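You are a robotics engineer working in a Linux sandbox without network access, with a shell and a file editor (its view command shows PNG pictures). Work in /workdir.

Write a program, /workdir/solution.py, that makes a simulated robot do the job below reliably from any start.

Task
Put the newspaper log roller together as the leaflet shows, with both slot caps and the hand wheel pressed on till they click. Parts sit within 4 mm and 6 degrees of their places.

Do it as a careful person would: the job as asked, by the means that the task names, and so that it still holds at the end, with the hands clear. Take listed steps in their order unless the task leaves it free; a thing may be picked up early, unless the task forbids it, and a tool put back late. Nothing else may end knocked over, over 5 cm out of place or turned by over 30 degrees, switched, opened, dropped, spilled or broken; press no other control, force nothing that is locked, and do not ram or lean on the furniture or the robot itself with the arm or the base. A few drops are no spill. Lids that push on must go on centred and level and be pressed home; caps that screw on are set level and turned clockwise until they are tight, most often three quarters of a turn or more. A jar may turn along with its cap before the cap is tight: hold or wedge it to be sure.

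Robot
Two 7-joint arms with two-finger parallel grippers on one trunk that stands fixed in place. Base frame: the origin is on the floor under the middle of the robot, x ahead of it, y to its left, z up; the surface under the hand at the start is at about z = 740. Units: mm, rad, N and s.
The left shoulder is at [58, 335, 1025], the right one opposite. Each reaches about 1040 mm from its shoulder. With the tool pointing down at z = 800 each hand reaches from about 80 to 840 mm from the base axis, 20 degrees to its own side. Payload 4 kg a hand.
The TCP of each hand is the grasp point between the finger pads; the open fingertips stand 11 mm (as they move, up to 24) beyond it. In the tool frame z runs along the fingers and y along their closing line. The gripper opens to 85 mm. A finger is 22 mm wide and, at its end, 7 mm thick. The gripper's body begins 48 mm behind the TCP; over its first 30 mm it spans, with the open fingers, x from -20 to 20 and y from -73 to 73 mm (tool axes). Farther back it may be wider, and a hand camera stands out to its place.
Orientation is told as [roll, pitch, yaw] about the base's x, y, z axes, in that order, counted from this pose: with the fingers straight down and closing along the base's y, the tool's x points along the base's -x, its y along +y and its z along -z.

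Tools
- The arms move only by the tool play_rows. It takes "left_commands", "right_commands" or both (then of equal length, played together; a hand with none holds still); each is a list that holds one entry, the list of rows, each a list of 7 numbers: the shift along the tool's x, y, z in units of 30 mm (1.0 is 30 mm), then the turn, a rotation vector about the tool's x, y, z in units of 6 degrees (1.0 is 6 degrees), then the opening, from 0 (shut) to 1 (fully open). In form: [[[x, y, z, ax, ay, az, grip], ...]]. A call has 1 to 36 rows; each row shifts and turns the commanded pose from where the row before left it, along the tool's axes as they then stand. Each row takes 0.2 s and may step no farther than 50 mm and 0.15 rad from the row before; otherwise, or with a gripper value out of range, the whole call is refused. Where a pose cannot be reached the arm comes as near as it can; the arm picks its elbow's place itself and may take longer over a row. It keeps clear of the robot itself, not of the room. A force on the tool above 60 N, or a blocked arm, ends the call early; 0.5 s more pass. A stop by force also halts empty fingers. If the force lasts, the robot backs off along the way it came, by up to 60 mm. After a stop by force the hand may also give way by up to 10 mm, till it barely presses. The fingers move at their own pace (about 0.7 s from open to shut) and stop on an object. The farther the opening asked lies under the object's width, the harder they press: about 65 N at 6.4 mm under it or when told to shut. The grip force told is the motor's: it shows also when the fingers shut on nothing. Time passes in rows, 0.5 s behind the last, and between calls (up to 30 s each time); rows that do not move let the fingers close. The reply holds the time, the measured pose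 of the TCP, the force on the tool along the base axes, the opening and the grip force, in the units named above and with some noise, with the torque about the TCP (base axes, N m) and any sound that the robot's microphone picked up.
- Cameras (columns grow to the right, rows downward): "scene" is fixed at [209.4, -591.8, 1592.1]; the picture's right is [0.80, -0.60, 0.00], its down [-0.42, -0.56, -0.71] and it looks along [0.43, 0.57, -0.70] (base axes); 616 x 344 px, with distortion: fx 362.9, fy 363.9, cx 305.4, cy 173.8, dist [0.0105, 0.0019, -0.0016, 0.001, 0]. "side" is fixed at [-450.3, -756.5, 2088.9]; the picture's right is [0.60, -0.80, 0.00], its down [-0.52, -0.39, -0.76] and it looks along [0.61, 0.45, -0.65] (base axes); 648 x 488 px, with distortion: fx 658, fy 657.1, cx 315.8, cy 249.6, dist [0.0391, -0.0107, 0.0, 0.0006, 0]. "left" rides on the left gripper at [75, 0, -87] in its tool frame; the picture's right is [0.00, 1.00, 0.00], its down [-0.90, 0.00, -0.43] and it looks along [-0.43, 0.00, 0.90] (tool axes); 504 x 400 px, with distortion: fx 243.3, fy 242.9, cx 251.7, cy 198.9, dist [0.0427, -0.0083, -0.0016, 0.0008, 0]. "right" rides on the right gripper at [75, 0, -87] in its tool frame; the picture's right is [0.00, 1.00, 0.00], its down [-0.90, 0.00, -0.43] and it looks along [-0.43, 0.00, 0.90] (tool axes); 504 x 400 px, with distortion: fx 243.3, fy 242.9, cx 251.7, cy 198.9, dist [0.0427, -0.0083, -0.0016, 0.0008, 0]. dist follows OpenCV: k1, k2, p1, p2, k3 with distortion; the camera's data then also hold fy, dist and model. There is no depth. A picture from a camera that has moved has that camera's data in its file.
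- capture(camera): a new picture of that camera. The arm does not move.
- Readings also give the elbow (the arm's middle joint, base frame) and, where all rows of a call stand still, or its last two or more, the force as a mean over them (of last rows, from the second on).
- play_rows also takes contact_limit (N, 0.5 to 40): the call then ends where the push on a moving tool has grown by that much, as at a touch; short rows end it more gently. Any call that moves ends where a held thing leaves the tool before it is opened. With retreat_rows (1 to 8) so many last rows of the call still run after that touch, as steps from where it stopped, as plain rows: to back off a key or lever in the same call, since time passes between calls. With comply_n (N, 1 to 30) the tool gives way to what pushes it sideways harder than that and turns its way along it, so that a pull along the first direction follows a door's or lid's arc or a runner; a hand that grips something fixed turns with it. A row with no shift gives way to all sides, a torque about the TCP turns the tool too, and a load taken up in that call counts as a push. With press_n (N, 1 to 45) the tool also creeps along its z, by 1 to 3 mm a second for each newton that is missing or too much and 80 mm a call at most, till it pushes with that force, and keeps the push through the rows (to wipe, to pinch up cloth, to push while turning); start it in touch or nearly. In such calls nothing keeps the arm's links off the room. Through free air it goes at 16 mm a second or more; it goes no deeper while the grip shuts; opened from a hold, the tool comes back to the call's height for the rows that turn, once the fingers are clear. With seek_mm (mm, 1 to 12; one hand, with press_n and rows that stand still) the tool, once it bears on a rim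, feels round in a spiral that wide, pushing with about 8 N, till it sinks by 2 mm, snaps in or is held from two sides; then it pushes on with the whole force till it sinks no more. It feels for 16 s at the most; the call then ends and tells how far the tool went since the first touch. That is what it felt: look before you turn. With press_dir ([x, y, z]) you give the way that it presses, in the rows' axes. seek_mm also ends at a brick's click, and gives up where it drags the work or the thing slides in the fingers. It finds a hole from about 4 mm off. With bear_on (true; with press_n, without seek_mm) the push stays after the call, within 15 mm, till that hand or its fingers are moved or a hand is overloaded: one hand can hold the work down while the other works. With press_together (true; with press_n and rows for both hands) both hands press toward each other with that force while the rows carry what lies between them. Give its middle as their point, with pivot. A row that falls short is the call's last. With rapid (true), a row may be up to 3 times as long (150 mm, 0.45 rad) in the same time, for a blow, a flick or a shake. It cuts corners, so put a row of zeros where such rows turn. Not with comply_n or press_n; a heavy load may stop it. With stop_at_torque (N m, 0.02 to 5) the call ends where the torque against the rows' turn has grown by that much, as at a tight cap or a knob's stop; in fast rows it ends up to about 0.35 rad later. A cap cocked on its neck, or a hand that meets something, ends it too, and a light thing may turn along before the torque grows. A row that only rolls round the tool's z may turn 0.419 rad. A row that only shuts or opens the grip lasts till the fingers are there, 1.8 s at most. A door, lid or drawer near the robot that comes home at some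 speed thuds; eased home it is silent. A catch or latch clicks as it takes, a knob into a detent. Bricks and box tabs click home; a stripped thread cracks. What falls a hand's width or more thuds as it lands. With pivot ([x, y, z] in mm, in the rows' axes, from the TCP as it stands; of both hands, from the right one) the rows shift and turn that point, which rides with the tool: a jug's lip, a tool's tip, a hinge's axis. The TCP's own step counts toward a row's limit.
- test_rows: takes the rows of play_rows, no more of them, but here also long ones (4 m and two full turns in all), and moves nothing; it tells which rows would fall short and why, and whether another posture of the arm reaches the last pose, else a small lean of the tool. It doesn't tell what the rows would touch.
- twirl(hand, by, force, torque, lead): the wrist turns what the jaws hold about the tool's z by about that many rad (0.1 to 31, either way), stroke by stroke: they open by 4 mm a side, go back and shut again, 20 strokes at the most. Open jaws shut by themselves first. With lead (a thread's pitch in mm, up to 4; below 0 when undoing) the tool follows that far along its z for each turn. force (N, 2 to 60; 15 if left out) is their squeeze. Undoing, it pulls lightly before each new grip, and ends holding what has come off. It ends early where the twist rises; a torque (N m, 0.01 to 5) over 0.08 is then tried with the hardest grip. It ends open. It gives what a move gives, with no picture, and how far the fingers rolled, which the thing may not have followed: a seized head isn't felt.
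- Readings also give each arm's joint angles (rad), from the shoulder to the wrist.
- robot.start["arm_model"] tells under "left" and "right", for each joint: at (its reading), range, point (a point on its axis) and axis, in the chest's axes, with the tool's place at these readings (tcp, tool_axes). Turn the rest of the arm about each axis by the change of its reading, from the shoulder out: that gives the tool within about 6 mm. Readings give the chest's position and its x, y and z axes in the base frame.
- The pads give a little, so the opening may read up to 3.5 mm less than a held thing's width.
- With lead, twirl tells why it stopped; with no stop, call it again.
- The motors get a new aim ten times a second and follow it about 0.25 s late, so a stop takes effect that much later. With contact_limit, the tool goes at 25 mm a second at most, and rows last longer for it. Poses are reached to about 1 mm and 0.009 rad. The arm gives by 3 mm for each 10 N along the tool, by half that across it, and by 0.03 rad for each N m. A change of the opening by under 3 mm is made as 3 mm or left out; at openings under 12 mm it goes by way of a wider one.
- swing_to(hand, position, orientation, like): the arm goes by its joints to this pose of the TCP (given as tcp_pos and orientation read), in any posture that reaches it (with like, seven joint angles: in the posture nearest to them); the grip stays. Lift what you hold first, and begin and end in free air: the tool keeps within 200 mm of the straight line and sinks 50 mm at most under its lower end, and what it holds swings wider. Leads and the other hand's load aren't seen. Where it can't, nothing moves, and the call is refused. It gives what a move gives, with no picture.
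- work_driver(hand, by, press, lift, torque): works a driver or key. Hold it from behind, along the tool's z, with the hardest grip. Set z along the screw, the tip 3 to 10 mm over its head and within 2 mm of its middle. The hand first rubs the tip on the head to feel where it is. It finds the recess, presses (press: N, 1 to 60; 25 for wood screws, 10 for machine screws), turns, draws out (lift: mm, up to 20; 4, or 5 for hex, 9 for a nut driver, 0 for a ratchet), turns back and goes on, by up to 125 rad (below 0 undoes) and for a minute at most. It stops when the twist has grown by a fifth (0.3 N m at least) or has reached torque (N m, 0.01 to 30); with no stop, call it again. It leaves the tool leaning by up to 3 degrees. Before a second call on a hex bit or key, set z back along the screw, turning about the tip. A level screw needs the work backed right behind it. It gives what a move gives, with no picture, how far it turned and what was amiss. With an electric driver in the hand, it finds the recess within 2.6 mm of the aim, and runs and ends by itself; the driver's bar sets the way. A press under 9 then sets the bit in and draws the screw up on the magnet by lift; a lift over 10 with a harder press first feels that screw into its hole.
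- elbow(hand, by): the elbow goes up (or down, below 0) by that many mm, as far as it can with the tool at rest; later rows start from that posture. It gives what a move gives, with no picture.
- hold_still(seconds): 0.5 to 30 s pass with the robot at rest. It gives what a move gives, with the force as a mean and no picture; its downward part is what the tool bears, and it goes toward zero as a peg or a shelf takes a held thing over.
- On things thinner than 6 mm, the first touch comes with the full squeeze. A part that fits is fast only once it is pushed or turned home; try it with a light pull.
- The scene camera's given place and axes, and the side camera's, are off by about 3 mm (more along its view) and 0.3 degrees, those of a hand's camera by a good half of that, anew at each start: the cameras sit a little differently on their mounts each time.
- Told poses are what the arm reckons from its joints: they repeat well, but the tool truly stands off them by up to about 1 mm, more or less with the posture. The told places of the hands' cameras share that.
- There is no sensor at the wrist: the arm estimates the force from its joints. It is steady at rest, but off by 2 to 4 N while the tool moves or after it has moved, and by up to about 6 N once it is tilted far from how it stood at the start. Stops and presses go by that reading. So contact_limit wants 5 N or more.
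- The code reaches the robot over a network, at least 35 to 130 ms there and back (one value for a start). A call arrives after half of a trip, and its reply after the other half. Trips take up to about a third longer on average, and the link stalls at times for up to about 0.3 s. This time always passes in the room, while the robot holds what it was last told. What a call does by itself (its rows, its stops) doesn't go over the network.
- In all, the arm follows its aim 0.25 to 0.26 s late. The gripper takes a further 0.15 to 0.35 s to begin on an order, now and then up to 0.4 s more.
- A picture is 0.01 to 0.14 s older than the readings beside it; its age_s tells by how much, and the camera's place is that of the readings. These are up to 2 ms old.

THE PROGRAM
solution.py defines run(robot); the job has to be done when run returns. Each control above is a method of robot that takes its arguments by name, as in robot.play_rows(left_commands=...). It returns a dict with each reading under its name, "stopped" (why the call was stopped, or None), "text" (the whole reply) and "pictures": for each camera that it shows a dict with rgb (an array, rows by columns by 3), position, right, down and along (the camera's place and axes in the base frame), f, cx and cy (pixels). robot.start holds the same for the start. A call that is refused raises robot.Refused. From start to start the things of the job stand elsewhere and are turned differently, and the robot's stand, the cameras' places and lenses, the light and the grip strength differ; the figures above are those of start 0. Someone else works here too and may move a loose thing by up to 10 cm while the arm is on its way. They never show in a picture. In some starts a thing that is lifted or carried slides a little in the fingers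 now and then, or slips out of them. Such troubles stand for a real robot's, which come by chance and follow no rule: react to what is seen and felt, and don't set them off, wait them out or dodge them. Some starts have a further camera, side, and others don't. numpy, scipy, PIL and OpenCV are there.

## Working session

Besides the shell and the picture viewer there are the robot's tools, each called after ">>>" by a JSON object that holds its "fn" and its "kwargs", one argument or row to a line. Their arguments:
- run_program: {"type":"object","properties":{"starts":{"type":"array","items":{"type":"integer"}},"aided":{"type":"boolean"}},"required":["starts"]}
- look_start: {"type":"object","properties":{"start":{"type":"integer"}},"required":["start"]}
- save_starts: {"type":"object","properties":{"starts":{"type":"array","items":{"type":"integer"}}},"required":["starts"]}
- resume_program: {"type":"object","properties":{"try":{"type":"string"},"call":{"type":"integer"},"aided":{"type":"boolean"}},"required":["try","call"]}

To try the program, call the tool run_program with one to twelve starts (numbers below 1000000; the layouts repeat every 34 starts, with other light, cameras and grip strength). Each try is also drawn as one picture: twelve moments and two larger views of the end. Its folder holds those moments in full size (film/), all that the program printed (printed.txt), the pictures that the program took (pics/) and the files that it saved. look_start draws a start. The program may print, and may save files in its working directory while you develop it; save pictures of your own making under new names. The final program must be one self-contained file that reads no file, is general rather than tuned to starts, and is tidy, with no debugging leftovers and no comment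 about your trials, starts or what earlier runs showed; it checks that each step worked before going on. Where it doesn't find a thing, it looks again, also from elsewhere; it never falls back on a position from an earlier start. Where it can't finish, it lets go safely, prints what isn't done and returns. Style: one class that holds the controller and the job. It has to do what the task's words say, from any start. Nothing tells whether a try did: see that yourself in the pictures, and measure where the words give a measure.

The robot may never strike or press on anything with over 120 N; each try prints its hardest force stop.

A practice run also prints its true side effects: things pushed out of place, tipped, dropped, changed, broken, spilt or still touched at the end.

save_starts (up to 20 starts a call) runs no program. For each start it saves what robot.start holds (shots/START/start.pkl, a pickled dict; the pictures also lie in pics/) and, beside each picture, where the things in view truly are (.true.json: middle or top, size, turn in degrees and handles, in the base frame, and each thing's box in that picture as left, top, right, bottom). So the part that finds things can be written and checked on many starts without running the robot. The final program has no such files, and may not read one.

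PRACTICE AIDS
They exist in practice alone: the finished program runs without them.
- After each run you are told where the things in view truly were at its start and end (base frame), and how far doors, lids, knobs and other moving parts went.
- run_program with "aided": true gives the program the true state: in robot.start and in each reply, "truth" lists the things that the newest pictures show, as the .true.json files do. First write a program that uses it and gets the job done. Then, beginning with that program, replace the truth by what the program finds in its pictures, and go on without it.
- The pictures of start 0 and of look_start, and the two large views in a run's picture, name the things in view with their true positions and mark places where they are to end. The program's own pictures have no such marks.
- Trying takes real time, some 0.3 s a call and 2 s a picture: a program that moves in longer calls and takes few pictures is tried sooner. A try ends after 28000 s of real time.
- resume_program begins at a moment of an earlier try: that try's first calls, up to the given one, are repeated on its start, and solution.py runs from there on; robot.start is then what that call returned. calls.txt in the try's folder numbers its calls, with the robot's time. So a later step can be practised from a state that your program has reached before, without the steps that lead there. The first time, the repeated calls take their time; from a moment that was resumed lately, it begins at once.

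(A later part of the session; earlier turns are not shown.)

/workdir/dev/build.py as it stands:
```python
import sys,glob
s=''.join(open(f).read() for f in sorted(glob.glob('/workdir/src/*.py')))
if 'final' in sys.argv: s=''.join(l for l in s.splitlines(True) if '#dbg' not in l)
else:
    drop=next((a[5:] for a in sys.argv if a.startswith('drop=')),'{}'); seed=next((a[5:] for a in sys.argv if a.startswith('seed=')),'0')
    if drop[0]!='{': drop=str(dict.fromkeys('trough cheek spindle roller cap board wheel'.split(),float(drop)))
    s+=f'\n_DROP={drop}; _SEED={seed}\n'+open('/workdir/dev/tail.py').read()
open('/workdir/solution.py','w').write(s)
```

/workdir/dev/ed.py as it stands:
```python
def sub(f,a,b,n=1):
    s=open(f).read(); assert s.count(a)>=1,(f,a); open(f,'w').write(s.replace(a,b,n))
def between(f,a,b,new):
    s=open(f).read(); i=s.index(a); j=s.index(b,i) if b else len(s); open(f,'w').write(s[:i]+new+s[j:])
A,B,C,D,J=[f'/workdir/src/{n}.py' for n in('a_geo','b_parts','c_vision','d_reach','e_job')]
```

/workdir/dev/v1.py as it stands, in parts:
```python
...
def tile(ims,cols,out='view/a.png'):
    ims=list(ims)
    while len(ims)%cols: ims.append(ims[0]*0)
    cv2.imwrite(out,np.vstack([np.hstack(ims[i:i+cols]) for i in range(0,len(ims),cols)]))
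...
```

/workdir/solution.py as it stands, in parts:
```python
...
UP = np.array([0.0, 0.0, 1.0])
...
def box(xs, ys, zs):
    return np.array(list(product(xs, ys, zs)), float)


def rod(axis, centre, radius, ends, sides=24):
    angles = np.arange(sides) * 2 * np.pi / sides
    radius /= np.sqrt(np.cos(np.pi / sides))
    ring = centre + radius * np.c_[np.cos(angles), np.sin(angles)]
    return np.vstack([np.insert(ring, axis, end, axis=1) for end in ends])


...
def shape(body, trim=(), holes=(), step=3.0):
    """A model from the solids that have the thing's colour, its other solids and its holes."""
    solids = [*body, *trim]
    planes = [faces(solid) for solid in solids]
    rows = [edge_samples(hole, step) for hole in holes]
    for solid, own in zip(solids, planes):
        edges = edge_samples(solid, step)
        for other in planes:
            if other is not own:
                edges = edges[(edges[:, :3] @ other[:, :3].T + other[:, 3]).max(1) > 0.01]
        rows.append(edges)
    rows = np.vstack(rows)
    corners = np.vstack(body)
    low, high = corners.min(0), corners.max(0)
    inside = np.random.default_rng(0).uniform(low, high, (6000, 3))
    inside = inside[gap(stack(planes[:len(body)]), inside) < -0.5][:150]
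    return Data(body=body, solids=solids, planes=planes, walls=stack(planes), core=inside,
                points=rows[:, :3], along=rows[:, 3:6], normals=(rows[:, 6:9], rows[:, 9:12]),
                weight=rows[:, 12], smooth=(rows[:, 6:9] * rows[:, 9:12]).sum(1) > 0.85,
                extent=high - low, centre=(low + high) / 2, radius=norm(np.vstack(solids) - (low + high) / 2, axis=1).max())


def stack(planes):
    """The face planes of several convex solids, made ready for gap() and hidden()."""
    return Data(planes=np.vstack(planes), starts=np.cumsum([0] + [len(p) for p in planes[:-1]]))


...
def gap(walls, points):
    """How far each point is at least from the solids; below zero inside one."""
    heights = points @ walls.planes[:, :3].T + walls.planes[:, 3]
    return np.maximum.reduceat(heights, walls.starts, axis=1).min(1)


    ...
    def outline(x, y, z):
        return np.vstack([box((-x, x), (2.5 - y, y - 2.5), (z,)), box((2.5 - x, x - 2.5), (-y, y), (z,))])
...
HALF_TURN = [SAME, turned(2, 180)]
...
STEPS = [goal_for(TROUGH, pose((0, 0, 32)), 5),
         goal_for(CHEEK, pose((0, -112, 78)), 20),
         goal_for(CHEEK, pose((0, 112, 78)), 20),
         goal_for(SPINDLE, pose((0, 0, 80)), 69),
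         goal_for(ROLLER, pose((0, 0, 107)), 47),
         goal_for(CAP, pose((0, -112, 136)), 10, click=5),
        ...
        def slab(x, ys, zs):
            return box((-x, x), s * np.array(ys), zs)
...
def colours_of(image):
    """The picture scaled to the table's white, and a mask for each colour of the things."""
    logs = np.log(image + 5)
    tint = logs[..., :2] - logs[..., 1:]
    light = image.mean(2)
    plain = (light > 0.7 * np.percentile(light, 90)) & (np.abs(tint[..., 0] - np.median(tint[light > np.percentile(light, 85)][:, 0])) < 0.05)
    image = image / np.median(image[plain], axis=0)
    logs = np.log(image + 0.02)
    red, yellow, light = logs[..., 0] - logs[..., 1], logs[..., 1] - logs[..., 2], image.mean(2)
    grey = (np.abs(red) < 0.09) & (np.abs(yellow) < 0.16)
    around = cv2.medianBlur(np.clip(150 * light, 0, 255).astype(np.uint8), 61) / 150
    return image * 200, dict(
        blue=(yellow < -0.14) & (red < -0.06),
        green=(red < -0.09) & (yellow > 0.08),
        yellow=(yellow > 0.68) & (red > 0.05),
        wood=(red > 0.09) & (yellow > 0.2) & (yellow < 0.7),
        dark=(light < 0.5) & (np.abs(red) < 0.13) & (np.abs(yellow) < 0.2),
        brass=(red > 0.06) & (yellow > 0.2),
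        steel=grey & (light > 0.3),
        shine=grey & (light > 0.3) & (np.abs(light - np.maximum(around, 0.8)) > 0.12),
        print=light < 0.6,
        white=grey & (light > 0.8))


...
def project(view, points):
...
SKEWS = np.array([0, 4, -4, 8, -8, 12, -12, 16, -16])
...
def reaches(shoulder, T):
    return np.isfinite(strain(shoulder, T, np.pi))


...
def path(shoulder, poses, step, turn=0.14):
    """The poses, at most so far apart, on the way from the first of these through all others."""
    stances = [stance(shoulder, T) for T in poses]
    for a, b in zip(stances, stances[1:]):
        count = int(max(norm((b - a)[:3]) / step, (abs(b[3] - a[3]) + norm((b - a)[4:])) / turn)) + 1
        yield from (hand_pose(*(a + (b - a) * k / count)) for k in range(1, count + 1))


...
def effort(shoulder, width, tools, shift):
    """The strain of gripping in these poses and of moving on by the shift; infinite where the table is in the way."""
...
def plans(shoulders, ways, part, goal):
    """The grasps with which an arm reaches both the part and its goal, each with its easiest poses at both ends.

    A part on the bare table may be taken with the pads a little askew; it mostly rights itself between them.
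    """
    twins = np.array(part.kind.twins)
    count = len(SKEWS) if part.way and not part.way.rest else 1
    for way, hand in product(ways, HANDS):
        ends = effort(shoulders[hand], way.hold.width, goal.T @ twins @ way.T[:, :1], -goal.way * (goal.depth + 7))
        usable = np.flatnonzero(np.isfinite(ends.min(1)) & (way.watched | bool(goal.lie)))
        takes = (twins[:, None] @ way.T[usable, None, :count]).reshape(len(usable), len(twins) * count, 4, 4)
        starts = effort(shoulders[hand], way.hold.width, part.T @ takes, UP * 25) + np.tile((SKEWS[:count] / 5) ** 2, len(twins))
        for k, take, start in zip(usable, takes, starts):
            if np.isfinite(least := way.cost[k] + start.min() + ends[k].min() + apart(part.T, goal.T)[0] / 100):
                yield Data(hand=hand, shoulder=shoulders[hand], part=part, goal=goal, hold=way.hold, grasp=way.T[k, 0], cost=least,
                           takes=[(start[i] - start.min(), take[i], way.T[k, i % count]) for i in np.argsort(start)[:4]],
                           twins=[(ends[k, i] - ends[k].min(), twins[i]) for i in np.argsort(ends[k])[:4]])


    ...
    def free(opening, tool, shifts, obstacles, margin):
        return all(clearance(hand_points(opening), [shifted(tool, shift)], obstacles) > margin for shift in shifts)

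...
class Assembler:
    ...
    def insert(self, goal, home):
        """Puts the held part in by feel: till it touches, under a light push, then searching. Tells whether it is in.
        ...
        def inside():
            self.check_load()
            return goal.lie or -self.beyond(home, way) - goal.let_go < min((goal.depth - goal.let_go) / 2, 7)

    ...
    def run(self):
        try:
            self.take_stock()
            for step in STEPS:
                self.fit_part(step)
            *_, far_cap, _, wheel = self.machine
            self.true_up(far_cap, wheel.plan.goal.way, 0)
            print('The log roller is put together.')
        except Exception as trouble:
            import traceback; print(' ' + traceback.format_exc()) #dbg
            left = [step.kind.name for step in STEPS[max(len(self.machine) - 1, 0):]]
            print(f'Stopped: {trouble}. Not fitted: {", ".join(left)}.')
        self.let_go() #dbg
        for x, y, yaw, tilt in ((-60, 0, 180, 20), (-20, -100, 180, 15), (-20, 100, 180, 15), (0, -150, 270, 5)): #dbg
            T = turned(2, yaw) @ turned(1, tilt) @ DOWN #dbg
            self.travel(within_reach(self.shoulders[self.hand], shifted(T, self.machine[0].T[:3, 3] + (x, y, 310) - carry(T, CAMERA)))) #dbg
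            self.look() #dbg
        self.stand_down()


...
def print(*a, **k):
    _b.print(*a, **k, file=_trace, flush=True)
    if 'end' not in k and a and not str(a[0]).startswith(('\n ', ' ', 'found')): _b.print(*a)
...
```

>>> {"fn": "run_program", "kwargs": {
  "starts": [49,51,43,44,34,35,36,38],
  "aided": true
}}

```text
start 49: the program ran to its end; ended at 546 s after 299 calls; force stops 0; side effects: none; picture: runs/026_start49/film.png
truly, at the start (base frame, mm): side cheek middle [729.0, 466.0, 808.0], turned -90.0 degrees; side cheek middle [729.0, 414.0, 808.0], turned -90.0 degrees; water trough middle [852.0, 394.0, 754.0], turned -85.0 degrees; feed board middle [679.0, 316.0, 746.0], turned -26.0 degrees; winding spindle middle [684.0, -155.0, 759.0], turned -81.0 degrees; pressure roller middle [679.0, -212.0, 764.0], turned -81.0 degrees; slot cap middle [594.0, 449.0, 748.0], turned 58.0 degrees; slot cap middle [559.0, 521.0, 748.0], turned -112.0 degrees; hand wheel middle [590.0, -342.0, 772.0], turned -18.0 degrees; shaft rest middle [675.0, -184.0, 752.0], turned -81.0 degrees; wheel rest middle [587.0, -349.0, 749.0], turned -108.0 degrees
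truly, at the end (base frame, mm): side cheek middle [690.0, 162.0, 818.0], turned -90.0 degrees; side cheek middle [690.0, -62.0, 818.0], turned -90.0 degrees; water trough middle [691.0, 51.0, 772.0], turned -90.0 degrees; feed board middle [630.0, 50.0, 809.0], turned -90.0 degrees; winding spindle middle [690.0, 36.0, 820.0], turned 180.0 degrees; pressure roller middle [690.0, 49.0, 846.0], turned 0.0 degrees; slot cap middle [690.0, -62.0, 876.0], turned 90.0 degrees; slot cap middle [690.0, 162.0, 876.0], turned -90.0 degrees; hand wheel middle [690.0, -101.0, 820.0], turned 0.0 degrees; wheel rest middle [588.0, -349.0, 749.0], turned -108.0 degrees
the water trough has left the fingers; looking again
The log roller is put together.
cpu 57.0 calls 300 pictures 72

start 51: the program ran to its end; ended at 644 s after 350 calls; force stops 0; side effects: none; picture: runs/026_start51/film.png
truly, at the start (base frame, mm): side cheek middle [555.0, 449.0, 808.0], turned -67.0 degrees; side cheek middle [575.0, 401.0, 808.0], turned -67.0 degrees; water trough middle [756.0, 158.0, 754.0], turned 93.0 degrees; feed board middle [451.0, 284.0, 746.0], turned 22.0 degrees; winding spindle middle [609.0, -220.0, 759.0], turned -97.0 degrees; pressure roller middle [589.0, -274.0, 764.0], turned -97.0 degrees; slot cap middle [476.0, -8.0, 748.0], turned 135.0 degrees; slot cap middle [821.0, 293.0, 748.0], turned -128.0 degrees; hand wheel middle [701.0, -385.0, 772.0], turned 0.0 degrees; shaft rest middle [592.0, -246.0, 752.0], turned -97.0 degrees; cheek holder middle [565.0, 425.0, 753.0], turned -67.0 degrees
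truly, at the end (base frame, mm): side cheek middle [640.0, 112.0, 818.0], turned -90.0 degrees; side cheek middle [640.0, -112.0, 818.0], turned -90.0 degrees; water trough middle [640.0, 1.0, 772.0], turned 90.0 degrees; feed board middle [580.0, 0.0, 809.0], turned -90.0 degrees; winding spindle middle [640.0, -14.0, 820.0], turned 180.0 degrees; pressure roller middle [640.0, 0.0, 846.0], turned 0.0 degrees; slot cap middle [640.0, -112.0, 876.0], turned 90.0 degrees; slot cap middle [640.0, 112.0, 876.0], turned -90.0 degrees; hand wheel middle [640.0, -151.0, 820.0], turned 0.0 degrees; cheek holder middle [565.0, 425.0, 753.0], turned -67.0 degrees
the side cheek has left the fingers; looking again
the slot cap is no longer where it was; looking again
The log roller is put together.
cpu 60.4 calls 351 pictures 91

start 43: the program ran to its end; ended at 534 s after 287 calls; force stops 0; side effects: none; picture: runs/026_start43/film.png
truly, at the start (base frame, mm): side cheek middle [691.0, 362.0, 808.0], turned -84.0 degrees; side cheek middle [696.0, 310.0, 808.0], turned -84.0 degrees; water trough middle [454.0, -69.0, 754.0], turned 70.0 degrees; feed board middle [355.0, 114.0, 746.0], turned 94.0 degrees; winding spindle middle [546.0, -327.0, 759.0], turned -96.0 degrees; pressure roller middle [528.0, -381.0, 764.0], turned -96.0 degrees; slot cap middle [465.0, 347.0, 748.0], turned 14.0 degrees; slot cap middle [697.0, 241.0, 748.0], turned -19.0 degrees; hand wheel middle [735.0, -419.0, 772.0], turned -4.0 degrees; shaft rest middle [531.0, -353.0, 752.0], turned -96.0 degrees; wheel rest middle [735.0, -426.0, 749.0], turned -93.0 degrees
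truly, at the end (base frame, mm): side cheek middle [640.0, 12.0, 818.0], turned -90.0 degrees; side cheek middle [640.0, -212.0, 818.0], turned -90.0 degrees; water trough middle [641.0, -99.0, 772.0], turned 90.0 degrees; feed board middle [580.0, -99.0, 809.0], turned 90.0 degrees; winding spindle middle [640.0, -113.0, 820.0], turned -180.0 degrees; pressure roller middle [640.0, -100.0, 846.0], turned 0.0 degrees; slot cap middle [640.0, 12.0, 876.0], turned -90.0 degrees; slot cap middle [640.0, -212.0, 876.0], turned -90.0 degrees; hand wheel middle [641.0, -250.0, 820.0], turned 0.0 degrees; shaft rest middle [531.0, -353.0, 752.0], turned -96.0 degrees
the slot cap is no longer where it was; looking again
The log roller is put together.
cpu 51.3 calls 288 pictures 70

start 44: the program ran to its end; ended at 450 s after 250 calls; force stops 0; side effects: none; picture: runs/026_start44/film.png
truly, at the start (base frame, mm): side cheek middle [734.0, 444.0, 808.0], turned -76.0 degrees; side cheek middle [746.0, 394.0, 808.0], turned -76.0 degrees; water trough middle [499.0, 172.0, 754.0], turned -169.0 degrees; feed board middle [508.0, 431.0, 746.0], turned 11.0 degrees; winding spindle middle [709.0, -217.0, 759.0], turned -96.0 degrees; pressure roller middle [690.0, -272.0, 764.0], turned -96.0 degrees; slot cap middle [518.0, -82.0, 748.0], turned -113.0 degrees; slot cap middle [504.0, 264.0, 748.0], turned 90.0 degrees; hand wheel middle [738.0, -397.0, 772.0], turned 30.0 degrees; shaft rest middle [693.0, -244.0, 752.0], turned -96.0 degrees
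truly, at the end (base frame, mm): side cheek middle [690.0, 112.0, 818.0], turned -90.0 degrees; side cheek middle [690.0, -112.0, 818.0], turned -90.0 degrees; water trough middle [690.0, 1.0, 772.0], turned 90.0 degrees; feed board middle [630.0, 0.0, 809.0], turned -90.0 degrees; winding spindle middle [690.0, -13.0, 820.0], turned 180.0 degrees; pressure roller middle [690.0, 1.0, 846.0], turned 0.0 degrees; slot cap middle [690.0, -112.0, 876.0], turned -90.0 degrees; slot cap middle [690.0, 112.0, 876.0], turned 90.0 degrees; hand wheel middle [689.0, -150.0, 820.0], turned 0.0 degrees
The log roller is put together.
cpu 52.1 calls 251 pictures 58

start 34: the program ran to its end; ended at 490 s after 296 calls; force stops 0; side effects: none; picture: runs/026_start34/film.png
truly, at the start (base frame, mm): side cheek middle [817.0, 378.0, 808.0], turned -101.0 degrees; side cheek middle [807.0, 327.0, 808.0], turned -101.0 degrees; water trough middle [556.0, 241.0, 754.0], turned -3.0 degrees; feed board middle [442.0, 436.0, 746.0], turned -74.0 degrees; winding spindle middle [538.0, -191.0, 759.0], turned -101.0 degrees; pressure roller middle [514.0, -244.0, 764.0], turned -101.0 degrees; slot cap middle [689.0, 221.0, 748.0], turned 75.0 degrees; slot cap middle [429.0, 72.0, 748.0], turned -61.0 degrees; hand wheel middle [735.0, -398.0, 772.0], turned -11.0 degrees; shaft rest middle [520.0, -216.0, 752.0], turned -101.0 degrees; wheel rest middle [734.0, -405.0, 749.0], turned -101.0 degrees; leaflet middle [895.0, -99.0, 873.0], turned -94.0 degrees
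truly, at the end (base frame, mm): side cheek middle [640.0, 112.0, 818.0], turned -90.0 degrees; side cheek middle [640.0, -112.0, 818.0], turned -90.0 degrees; water trough middle [640.0, 0.0, 772.0], turned -90.0 degrees; feed board middle [580.0, 0.0, 809.0], turned -90.0 degrees; winding spindle middle [640.0, -14.0, 820.0], turned -180.0 degrees; pressure roller middle [640.0, 0.0, 846.0], turned 0.0 degrees; slot cap middle [640.0, 113.0, 876.0], turned 90.0 degrees; slot cap middle [640.0, -112.0, 876.0], turned -90.0 degrees; hand wheel middle [640.0, -151.0, 820.0], turned 0.0 degrees
The log roller is put together.
cpu 67.9 calls 297 pictures 70

start 35: the program ran to its end; ended at 537 s after 289 calls; force stops 0; side effects: none; picture: runs/026_start35/film.png
truly, at the start (base frame, mm): side cheek middle [741.0, 420.0, 808.0], turned -104.0 degrees; side cheek middle [729.0, 370.0, 808.0], turned -104.0 degrees; water trough middle [453.0, 7.0, 754.0], turned 52.0 degrees; feed board middle [806.0, 248.0, 746.0], turned 175.0 degrees; winding spindle middle [552.0, -231.0, 759.0], turned -92.0 degrees; pressure roller middle [537.0, -286.0, 764.0], turned -92.0 degrees; slot cap middle [483.0, 204.0, 748.0], turned -160.0 degrees; slot cap middle [505.0, 328.0, 748.0], turned -169.0 degrees; hand wheel middle [655.0, -387.0, 772.0], turned -29.0 degrees; shaft rest middle [538.0, -258.0, 752.0], turned -92.0 degrees; wheel rest middle [652.0, -393.0, 749.0], turned -119.0 degrees; leaflet middle [881.0, -112.0, 873.0], turned -84.0 degrees
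truly, at the end (base frame, mm): side cheek middle [640.0, 112.0, 818.0], turned -90.0 degrees; side cheek middle [640.0, -112.0, 818.0], turned -90.0 degrees; water trough middle [639.0, 0.0, 772.0], turned 90.0 degrees; feed board middle [580.0, 0.0, 809.0], turned 90.0 degrees; winding spindle middle [640.0, -14.0, 820.0], turned -180.0 degrees; pressure roller middle [640.0, 0.0, 846.0], turned 0.0 degrees; slot cap middle [640.0, -112.0, 876.0], turned 90.0 degrees; slot cap middle [640.0, 113.0, 876.0], turned -90.0 degrees; hand wheel middle [640.0, -151.0, 820.0], turned 0.0 degrees; wheel rest middle [651.0, -393.0, 749.0], turned -119.0 degrees
The log roller is put together.
cpu 58.8 calls 290 pictures 64

start 36: the program ran to its end; ended at 484 s after 267 calls; force stops 0; side effects: none; picture: runs/026_start36/film.png
truly, at the start (base frame, mm): side cheek middle [786.0, 300.0, 808.0], turned -122.0 degrees; side cheek middle [758.0, 256.0, 808.0], turned -122.0 degrees; water trough middle [414.0, -5.0, 754.0], turned 116.0 degrees; feed board middle [386.0, 271.0, 746.0], turned 93.0 degrees; winding spindle middle [663.0, -295.0, 759.0], turned -85.0 degrees; pressure roller middle [655.0, -352.0, 764.0], turned -85.0 degrees; slot cap middle [693.0, 111.0, 748.0], turned -171.0 degrees; slot cap middle [518.0, 313.0, 748.0], turned -165.0 degrees; hand wheel middle [685.0, -514.0, 772.0], turned -33.0 degrees; shaft rest middle [653.0, -324.0, 752.0], turned -85.0 degrees
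truly, at the end (base frame, mm): side cheek middle [640.0, 12.0, 818.0], turned -90.0 degrees; side cheek middle [640.0, -212.0, 818.0], turned -90.0 degrees; water trough middle [641.0, -100.0, 772.0], turned 90.0 degrees; feed board middle [580.0, -100.0, 809.0], turned 90.0 degrees; winding spindle middle [640.0, -114.0, 820.0], turned -180.0 degrees; pressure roller middle [640.0, -100.0, 846.0], turned 0.0 degrees; slot cap middle [640.0, -212.0, 876.0], turned -90.0 degrees; slot cap middle [640.0, 12.0, 876.0], turned -90.0 degrees; hand wheel middle [641.0, -251.0, 820.0], turned 0.0 degrees; wheel rest middle [682.0, -520.0, 749.0], turned -122.0 degrees
The log roller is put together.
cpu 49.2 calls 268 pictures 59

start 38: the program ran to its end; ended at 453 s after 259 calls; force stops 0; side effects: none; picture: runs/026_start38/film.png
truly, at the start (base frame, mm): side cheek middle [692.0, 413.0, 808.0], turned -122.0 degrees; side cheek middle [664.0, 368.0, 808.0], turned -122.0 degrees; water trough middle [625.0, 208.0, 754.0], turned 6.0 degrees; feed board middle [756.0, 288.0, 746.0], turned 180.0 degrees; winding spindle middle [530.0, -198.0, 759.0], turned -104.0 degrees; pressure roller middle [504.0, -250.0, 764.0], turned -104.0 degrees; slot cap middle [793.0, 431.0, 748.0], turned 28.0 degrees; slot cap middle [498.0, 484.0, 748.0], turned 105.0 degrees; hand wheel middle [705.0, -406.0, 772.0], turned -17.0 degrees; shaft rest middle [510.0, -222.0, 752.0], turned -104.0 degrees
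truly, at the end (base frame, mm): side cheek middle [640.0, 112.0, 818.0], turned -90.0 degrees; side cheek middle [640.0, -112.0, 818.0], turned -90.0 degrees; water trough middle [640.0, 0.0, 772.0], turned -90.0 degrees; feed board middle [580.0, 0.0, 809.0], turned 90.0 degrees; winding spindle middle [641.0, -14.0, 820.0], turned -180.0 degrees; pressure roller middle [640.0, 0.0, 846.0], turned 0.0 degrees; slot cap middle [640.0, 113.0, 876.0], turned 90.0 degrees; slot cap middle [640.0, -112.0, 876.0], turned 90.0 degrees; hand wheel middle [641.0, -151.0, 820.0], turned 0.0 degrees
The log roller is put together.
cpu 55.7 calls 260 pictures 60
```

View /workdir/runs/026_start35/film.png

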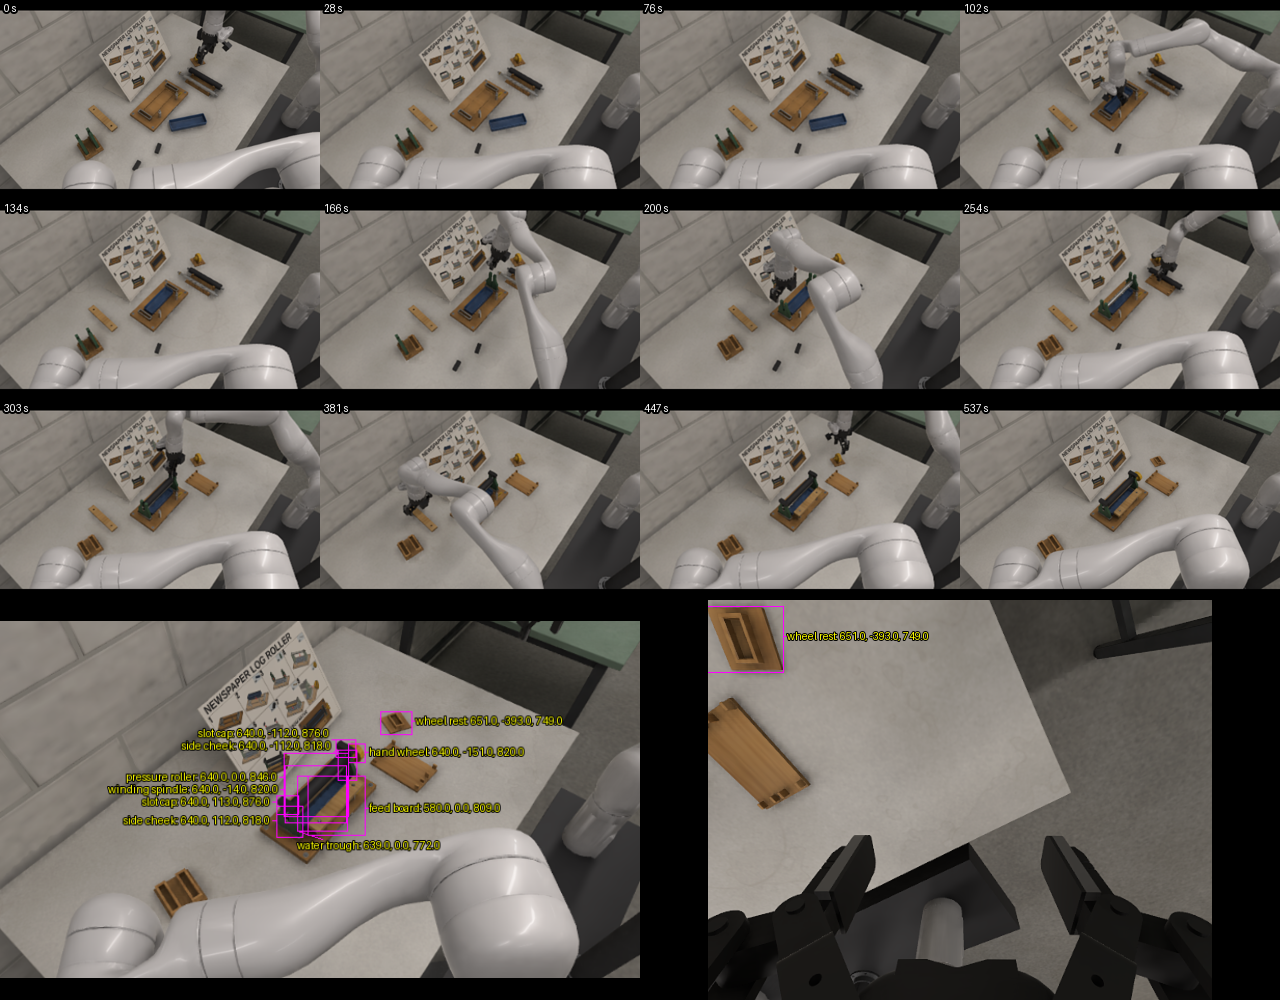

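```bash
cd /workdir && python3 dev/ev.py 026 && cat runs/026_start35/trace.txt | cut -c1-220 | head -90
```

```text
026_start34 t=490 worst=1.0 | seeks 1 pushes 6 troubles 0 
026_start35 t=537 worst=1.0 | seeks 3 pushes 3 troubles 0 
026_start36 t=484 worst=1.0 | seeks 2 pushes 3 troubles 0 
026_start38 t=452 worst=1.0 | seeks 1 pushes 5 troubles 0 
026_start43 t=534 worst=1.4 trough [1, 1, 0] wheel [1, 1, 0] t90 | seeks 1 pushes 2 troubles 1 
026_start44 t=450 worst=1.4 roller [0, 1, -1] t90 wheel [-1, 1, 0] t90 | seeks 0 pushes 0 troubles 0 
026_start49 t=546 worst=1.4 trough [1, 1, 0] roller [0, -1, -1] t90 | seeks 1 pushes 2 troubles 1 
026_start51 t=644 worst=1.0 | seeks 2 pushes 3 troubles 2 
found [('rough', [455.0, 11.0, 754.0], 0, 0.55), ('cheek', [744.0, 421.0, 808.0], 0, 0.78), ('cheek', [731.0, 371.0, 808.0], 0, 0.74), ('wheel', [658.0, -385.0, 772.0], 0, 0.77), ('oller', [540.0, -284.0, 764.0], 0, 0.58

  40 water trough right 2.3 55 81 [  0. -12.  15.] [ 0.  0. -1.] 1 
   seen 0.86 0.86 [3.3 2.1]   seen 0.91 0.99 [0.5 0.1]
   load [-1.3  0.1  1.8] [-0.   0.3 -0.5] 0.89 drift [-2.1 -1.3  0.4]
   load [-1.3  0.1  2.1] [-0.   0.2 -0.6] 0.9 drift [-2.2 -1.7 -0.5]
   inserted True [-0.2 -0.2  5.4] [0.8, -0.5, 1.7] None
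   pushed [0.6 0.2 5.7] [1.0, -1.5, 9.5] None 
   sought [ 0.3 -2.1 -1.6] [4.7, 0.6, 8.4] None 
   eased [ 0.3 -2.1 -1.6] [4.7, 0.6, 8.4]
   sits [0.9 0.4] [-0.2 -0.3  0.8] 0.93 1.0

  126 side cheek left 5.6 12 38 [ 2.  0. 55.] [-0.21  0.   -0.98] 1 
   seen 0.91 0.91 [2.2 0.8]   seen 0.93 0.96 [0.3 0.5]
   load [0.6 0.  0.5] [-0. -0. -0.] 0.81 drift [-1.3 -1.2 -0.4]
   load [ 0.2 -0.   0.3] [-0.  -0.3 -0. ] 0.75 drift [-2.  -1.7  0.1]
   load [ 0.6 -0.   0.3] [-0.1 -0.  -0. ] 0.76 drift [-1.7 -1.5 -0.1]
   inserted True [ 0.3 -0.6  0.2] [-2.1, -0.2, 1.0] None
   eased [ 0.3 -0.6  0.2] [-2.1, -0.2, 1.0]
   sits [0.7 0.2] [-0.1 -0.4 -0.6] 0.83 0.99

  170 side cheek left 3.3 12 38 [ 1.  0. 55.] [-0.1   0.   -0.99] 1 
   seen 0.9 0.9 [2.1 1.7]   seen 0.88 0.97 [0.8 0.7]
   load [0.8 0.  0.3] [0.2 0.1 0. ] 0.78 drift [-0.3 -1.6 -1.2]
   load [ 0.5 -0.2  0.1] [ 0.1  0.1 -0.1] 0.83 drift [-1.7 -1.4 -0.7]
   inserted True [-0.2 -0.9  1.2] [-1.5, -1.3, 0.5] None
   eased [-0.2 -0.9  1.2] [-1.5, -1.3, 0.5]
   sits [0.5 0.7] [-0.4  0.1  0.4] 0.98 0.99

  201 winding spindle right 4.1 22 48 [  0. -20. -15.] [0. 0. 1.] 1 
   seen 0.68 0.68 [2.7 0.3]   seen 0.65 0.77 [1.2 0.2]
   load [0.6 1.2 0.3] [-0.4  0.   0. ] 0.92 drift [-1.9 -4.4 -0. ]
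   load [ 0.7  0.8 -0.8] [-0.2  0.1 -0. ] 0.93 drift [-1.7 -4.5  0.4]
   inserted True [-0.2 -0.1  0.9] [-0.7, -1.3, -0.7] None
   eased [-0.2 -0.1  0.9] [-0.7, -1.3, -0.7]
   sits [0.5 0.3] [ 0.1 -0.5  0.1] 0.91 0.99

  244 pressure roller right 4.1 32 58 [  0. -19.  11.] [ 0.   -0.1  -0.99] 1 
   seen 0.88 0.88 [3.1 0.1]   seen 0.81 0.89 [0.8 0.2]
   load [ 1.1 -0.2  0.7] [ 0.1  0.1 -0.2] 0.93 drift [-2.9 -0.8  0.2]
   load [ 1.3 -0.2  0.4] [ 0.1  0.2 -0.1] 0.85 drift [-2.5 -0.4  0.3]
   inserted True [ 0.4 -0.5 -0.5] [1.1, 0.8, -0.8] None
   eased [ 0.4 -0.5 -0.5] [1.1, 0.8, -0.8]
   sits [1.3 0.7] [ 0.2  0.2 -1.2] 0.89 0.99

  278 slot cap right 3.9 19 45 [ 0.  0. 19.] [ 0.  0. -1.] 1 
   seen 1.0 1.0 [4.1 2.4]   seen 0.99 0.99 [0.8 0.4]
   load [-0.9  0.2  0.9] [-0.   0.   0.1] 0.83 drift [-0.7 -2.1  0.6]
   load [-1.   0.2  0.5] [-0.  0.  0.] 0.87 drift [-0.1 -2.6  0.6]
   inserted True [-0.8  0.2  8.8] [2.2, -0.6, 1.1] None
   pushed [-0.5  0.2  8.9] [-1.4, -0.7, 10.7] None 
   sought [-1.9 -1.3  1.1] [1.9, 0.2, 1.3] None  it sank and bears again, or is held fro
   pressed -0.9 [0.2, -0.1, 6.5] None 
   pressed -0.8 [-2.4, -0.3, 12.3] None 
   pressed -0.7 [-4.3, -1.1, 17.9] None 
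   pressed -0.6 [-5.8, -1.7, 21.9] None 
   pressed -0.5 [-7.3, -2.3, 27.4] None 
   pressed 0.7 [-11.1, -2.5, 32.7] snap 
   eased [1.6 1.1 0.2] [1.6, 2.1, 0.5]

  323 slot cap left 3.0 19 45 [ 0.  0. 19.] [ 0.  0. -1.] 1 
   seen 1.0 1.0 [4.4 2. ]   seen 0.98 1.0 [0.9 0.1]
   load [ 0.9 -0.1  1. ] [ 0.   0.  -0.1] 0.88 drift [-2.7 -1.4 -1.7]
   load [ 1.8  0.2 -0.1] [-0.  -0.   0.1] 0.9 drift [-1.  -2.1 -0.3]
   load [1.7 0.1 0.2] [-0. -0.  0.] 0.9 drift [-1.1 -2.1 -0.5]
   inserted True [-0.2 -0.4  8.8] [-2.7, -0.2, -1.0] None
   pushed [-0.1 -0.5  8.8] [-5.3, -0.8, 9.7] None 
   sought [-2.4 -1.5  1.1] [-1.5, -0.1, 1.4] None it sank and bears again, or is held from
   pressed -0.9 [-2.7, 0.6, 6.2] None 
   pressed -0.6 [-4.9, 1.3, 11.8] None 
   pressed -0.6 [-5.1, 1.0, 16.8] None 
   pressed -0.6 [-6.9, 1.9, 22.2] None 
   pressed -0.5 [-8.0, 2.2, 26.3] None 
   pressed -0.4 [-9.2, 2.2, 31.5] None 
   pressed 1.1 [-10.9, 2.7, 35.8] snap 
   eased [ 2.4 -0.7  0.6] [2.0, -0.5, 0.1]

  375 feed board left 4.9 36 62 [ 0.  5. 21.] [ 0.   -0.21 -0.98] 1 STOPOVER
   seen 0.98 0.98 [1.9 0.1]   seen 0.98 1.0 [0.4 0.2]
   load [0.4 0.3 0.9] [-0.1  0.2 -0.1] 0.99 drift [ 0.  0. -0.]
   load [0.1 0.5 0.6] [-0.2  0.2 -0.1] 1.0 drift [ 0.  0. -0.]
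   inserted True [ 0.2 -0.3 -0.5] [-1.6, 0.6, 0.3] None
   eased [ 0.2 -0.3 -0.5] [-1.6, 0.6, 0.3]

  406 feed board left 5.0 36 62 [  0. -12. -22.] [0. 0. 1.] 1 
   seen 0.96 0.96 [1.  0.3]   seen 0.94 0.99 [0.7 0. ]
   load [-1.6  0.7  0.2] [-0.2  0.1  0. ] 1.0 drift [-2.6 -2.6 -0.7]
   load [-1.6  0.8  0. ] [-0.3  0.   0.1] 1.0 drift [-2.6 -2.4  0.2]
   inserted False [-0.1 -0.   9. ] [-1.8, 0.4, 0.0] None
   eased [-0.1 -0.1  9.1] [-1.8, 0.3, -0.1]
```

```bash
cd /workdir && grep -v '#dbg' -n src/*.py | awk -F: '{l=$0; sub(/^[^:]*:[^:]*:/,"",l); if (length(l)>120) print length(l)": "$1":"$2": "l}' | sed 's/src\///' | cut -c1-200; python3 -m pyflakes --version 2>&1 | head -1; python3 -m pycodestyle --version 2>&1 | head -1
```

```text
124: a_geo.py:114:                 extent=high - low, centre=(low + high) / 2, radius=norm(np.vstack(solids) - (low + high) / 2, axis=1).max())
131: b_parts.py:52:     return shape([np.vstack([outline(26.8, 89.8, -14), outline(27.35, 90.3, 14)])], holes=[box((-25, 25), (-88, 88), (-14, 14.1))])
121: b_parts.py:91:     name='slot cap', colour='dark', twins=HALF_TURN, shape=shape([box((-23.2, 23.2), (-9.3, 9.3), (-7.9, 7.9))], step=2),
121: b_parts.py:101:     shape=shape([rod(1, (0, 0), 26, (-16, 1), 32), rod(1, (0, 0), 12, (1, 16))], holes=[rod(1, (0, 0), 7.5, (8, 16.1))]),
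130: b_parts.py:159:                    np.vstack([slab(7, (half + 6, half + 11), (tip - 7,)), slab(13, (half + 2, half + 13), (tip - 40, tip - 50))]),
142: c_vision.py:13:     plain = (light > 0.7 * np.percentile(light, 90)) & (np.abs(tint[..., 0] - np.median(tint[light > np.percentile(light, 85)][:, 0])) < 0.05)
124: c_vision.py:146:     slope = np.column_stack([((project(view, points + step) - pixels) * normal).sum(1) / 0.01 for step in 0.01 * np.eye(3)])
122: c_vision.py:360:     """Where the picture has this kind's colour unexplained, and up to what height a thing may be hidden at each pixel."""
125: c_vision.py:411:     turns = (Rotation.from_rotvec(rng.normal(0, 0.25, (count, 3))) * Rotation.from_rotvec(UP * rng.uniform(0, 7, (count, 1)))
123: c_vision.py:486:     change = [np.subtract(*(mask[side].astype(int) for side in sides)) for mask in (body, view.colours[thing.kind.colour])]
125: d_reach.py:95:         near = [(2 + top / 15) * np.clip(1 - gap(walls, shadows + UP * (foot + 4)).reshape(len(route), -1).min(1) / 50, 0, 1)
130: d_reach.py:100:     sides = [shifted(target, carry(turned(2, yaw), (distance, 0, 0))) for yaw, distance in product(range(0, 360, 45), (110, 190))]
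129: d_reach.py:144:         starts = effort(shoulders[hand], way.hold.width, part.T @ takes, UP * 25) + np.tile((SKEWS[:count] / 5) ** 2, len(twins))
131: d_reach.py:147:                 yield Data(hand=hand, shoulder=shoulders[hand], part=part, goal=goal, hold=way.hold, grasp=way.T[k, 0], cost=least,
121: d_reach.py:148:                            takes=[(start[i] - start.min(), take[i], way.T[k, i % count]) for i in np.argsort(start)[:4]],
121: d_reach.py:172:         return reaches(plan.shoulder, tool) and free(width + 5, tool, rise + [-goal.way * (goal.depth + 7)], others, 1.5)
121: e_job.py:288:         self.held = Data(kind=part.kind, shape=part.shape, hold=plan.hold, gripped=plan.gripped, in_hand=plan.gripped[0],
134: e_job.py:289:                          doubtful=not part.way, origin=self.aims[self.hand], spots=[(part.T, part.way), (plan.goal.T, plan.goal.lie)])
python3.13: No module named pyflakes
python3.13: No module named pycodestyle
```

```bash
cd /workdir && python3 - <<'E'
import sys; sys.path.insert(0,'dev')
from ed import *
sub(A,"""    inside = inside[gap(stack(planes[:len(body)]), inside) < -0.5][:150]
""","""    inside = inside[gap(stack(planes[:len(body)]), inside) < -0.5][:150]
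    centre = (low + high) / 2
""")
sub(A,"extent=high - low, centre=(low + high) / 2, radius=norm(np.vstack(solids) - (low + high) / 2, axis=1).max())","extent=high - low, centre=centre, radius=norm(np.vstack(solids) - centre, axis=1).max())")
sub(B,"""    return shape([np.vstack([outline(26.8, 89.8, -14), outline(27.35, 90.3, 14)])], holes=[box((-25, 25), (-88, 88), (-14, 14.1))])""",
"""    body = np.vstack([outline(26.8, 89.8, -14), outline(27.35, 90.3, 14)])
    return shape([body], holes=[box((-25, 25), (-88, 88), (-14, 14.1))])""")
sub(B,"""colour='dark', twins=HALF_TURN, shape=shape([box((-23.2""","""colour='dark', twins=HALF_TURN,
    shape=shape([box((-23.2""")
sub(B,"""rod(1, (0, 0), 12, (1, 16))], holes=""","""rod(1, (0, 0), 12, (1, 16))],
                holes=""")
sub(B,"""(tip - 7,)), slab(13,""","""(tip - 7,)),
                              slab(13,""")
sub(C,"""    plain = (light > 0.7 * np.percentile(light, 90)) & (np.abs(tint[..., 0] - np.median(tint[light > np.percentile(light, 85)][:, 0])) < 0.05)
""","""    cast = np.median(tint[light > np.percentile(light, 85)])
    plain = (light > 0.7 * np.percentile(light, 90)) & (np.abs(tint - cast) < 0.05)
""")
sub(C,"    tint = logs[..., :2] - logs[..., 1:]\n    light = image.mean(2)\n","    tint, light = logs[..., 0] - logs[..., 1], image.mean(2)\n")
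sub(C,"""    slope = np.column_stack([((project(view, points + step) - pixels) * normal).sum(1) / 0.01 for step in 0.01 * np.eye(3)])""",
"""    slope = np.column_stack([((project(view, points + step) - pixels) * normal).sum(1) / 0.01
                             for step in 0.01 * np.eye(3)])""")
sub(C,"Where the picture has this kind's colour unexplained, and up to what height a thing may be hidden at each pixel.","Where the picture has this kind's colour unexplained, and up to what height each pixel may hide a thing.")
sub(C,"""    turns = (Rotation.from_rotvec(rng.normal(0, 0.25, (count, 3))) * Rotation.from_rotvec(UP * rng.uniform(0, 7, (count, 1)))
""","""    turns = (Rotation.from_rotvec(rng.normal(0, 0.25, (count, 3)))
             * Rotation.from_rotvec(UP * rng.uniform(0, 7, (count, 1)))
""")
sub(C,"""    change = [np.subtract(*(mask[side].astype(int) for side in sides)) for mask in (body, view.colours[thing.kind.colour])]
""","""    change = [np.subtract(*(mask[side].astype(int) for side in sides))
              for mask in (body, view.colours[thing.kind.colour])]
""")
sub(D,"""        near = [(2 + top / 15) * np.clip(1 - gap(walls, shadows + UP * (foot + 4)).reshape(len(route), -1).min(1) / 50, 0, 1)
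                for walls, foot, top in hazards]
""","""        rooms = [(top, gap(walls, shadows + UP * (foot + 4)).reshape(len(route), -1).min(1))
                 for walls, foot, top in hazards]
        near = [(2 + top / 15) * np.clip(1 - room / 50, 0, 1) for top, room in rooms]
""")
sub(D,"""(distance, 0, 0))) for yaw, distance in""","""(distance, 0, 0)))
             for yaw, distance in""")
sub(D,"""        starts = effort(shoulders[hand], way.hold.width, part.T @ takes, UP * 25) + np.tile((SKEWS[:count] / 5) ** 2, len(twins))
""","""        starts = effort(shoulders[hand], way.hold.width, part.T @ takes, UP * 25) + skew_costs
""")
sub(D,"""    count = len(SKEWS) if part.way and not part.way.rest else 1
""","""    count = len(SKEWS) if part.way and not part.way.rest else 1
    skew_costs = np.tile((SKEWS[:count] / 5) ** 2, len(twins))
""")
sub(D,"""                yield Data(hand=hand, shoulder=shoulders[hand], part=part, goal=goal, hold=way.hold, grasp=way.T[k, 0], cost=least,
                           takes=[(start[i] - start.min(), take[i], way.T[k, i % count]) for i in np.argsort(start)[:4]],
                           twins=[(ends[k, i] - ends[k].min(), twins[i]) for i in np.argsort(ends[k])[:4]])
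""","""                yield Data(
                    hand=hand, shoulder=shoulders[hand], part=part, goal=goal,
                    hold=way.hold, grasp=way.T[k, 0], cost=least,
                    takes=[(start[i] - start.min(), take[i], way.T[k, i % count]) for i in np.argsort(start)[:4]],
                    twins=[(ends[k, i] - ends[k].min(), twins[i]) for i in np.argsort(ends[k])[:4]])
""")
sub(D,"""        return reaches(plan.shoulder, tool) and free(width + 5, tool, rise + [-goal.way * (goal.depth + 7)], others, 1.5)
""","""        shifts = rise + [-goal.way * (goal.depth + 7)]
        return reaches(plan.shoulder, tool) and free(width + 5, tool, shifts, others, 1.5)
""")
sub(J,"""        self.held = Data(kind=part.kind, shape=part.shape, hold=plan.hold, gripped=plan.gripped, in_hand=plan.gripped[0],
                         doubtful=not part.way, origin=self.aims[self.hand], spots=[(part.T, part.way), (plan.goal.T, plan.goal.lie)])
""","""        self.held = Data(kind=part.kind, shape=part.shape, hold=plan.hold, origin=self.aims[self.hand],
                         gripped=plan.gripped, in_hand=plan.gripped[0], doubtful=not part.way,
                         spots=[(part.T, part.way), (plan.goal.T, plan.goal.lie)])
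""")
sub(J,"""            left = [step.kind.name for step in STEPS[max(len(self.machine) - 1, 0):]]
            print(f'Stopped: {trouble}. Not fitted: {", ".join(left)}.')
""","""            left = [f'fitting the {step.kind.name}' for step in STEPS[max(len(self.machine) - 1, 0):]]
            print(f'Stopped: {trouble}. Not done: {", ".join(left or ["setting the cheeks upright"])}.')
""")
E
python3 dev/build.py drop=0.4 seed=1 && python3 -c "import ast;ast.parse(open('solution.py').read())" && grep -v '#dbg' src/*.py -h | awk 'length>120' | wc -l
```

```text
0
```

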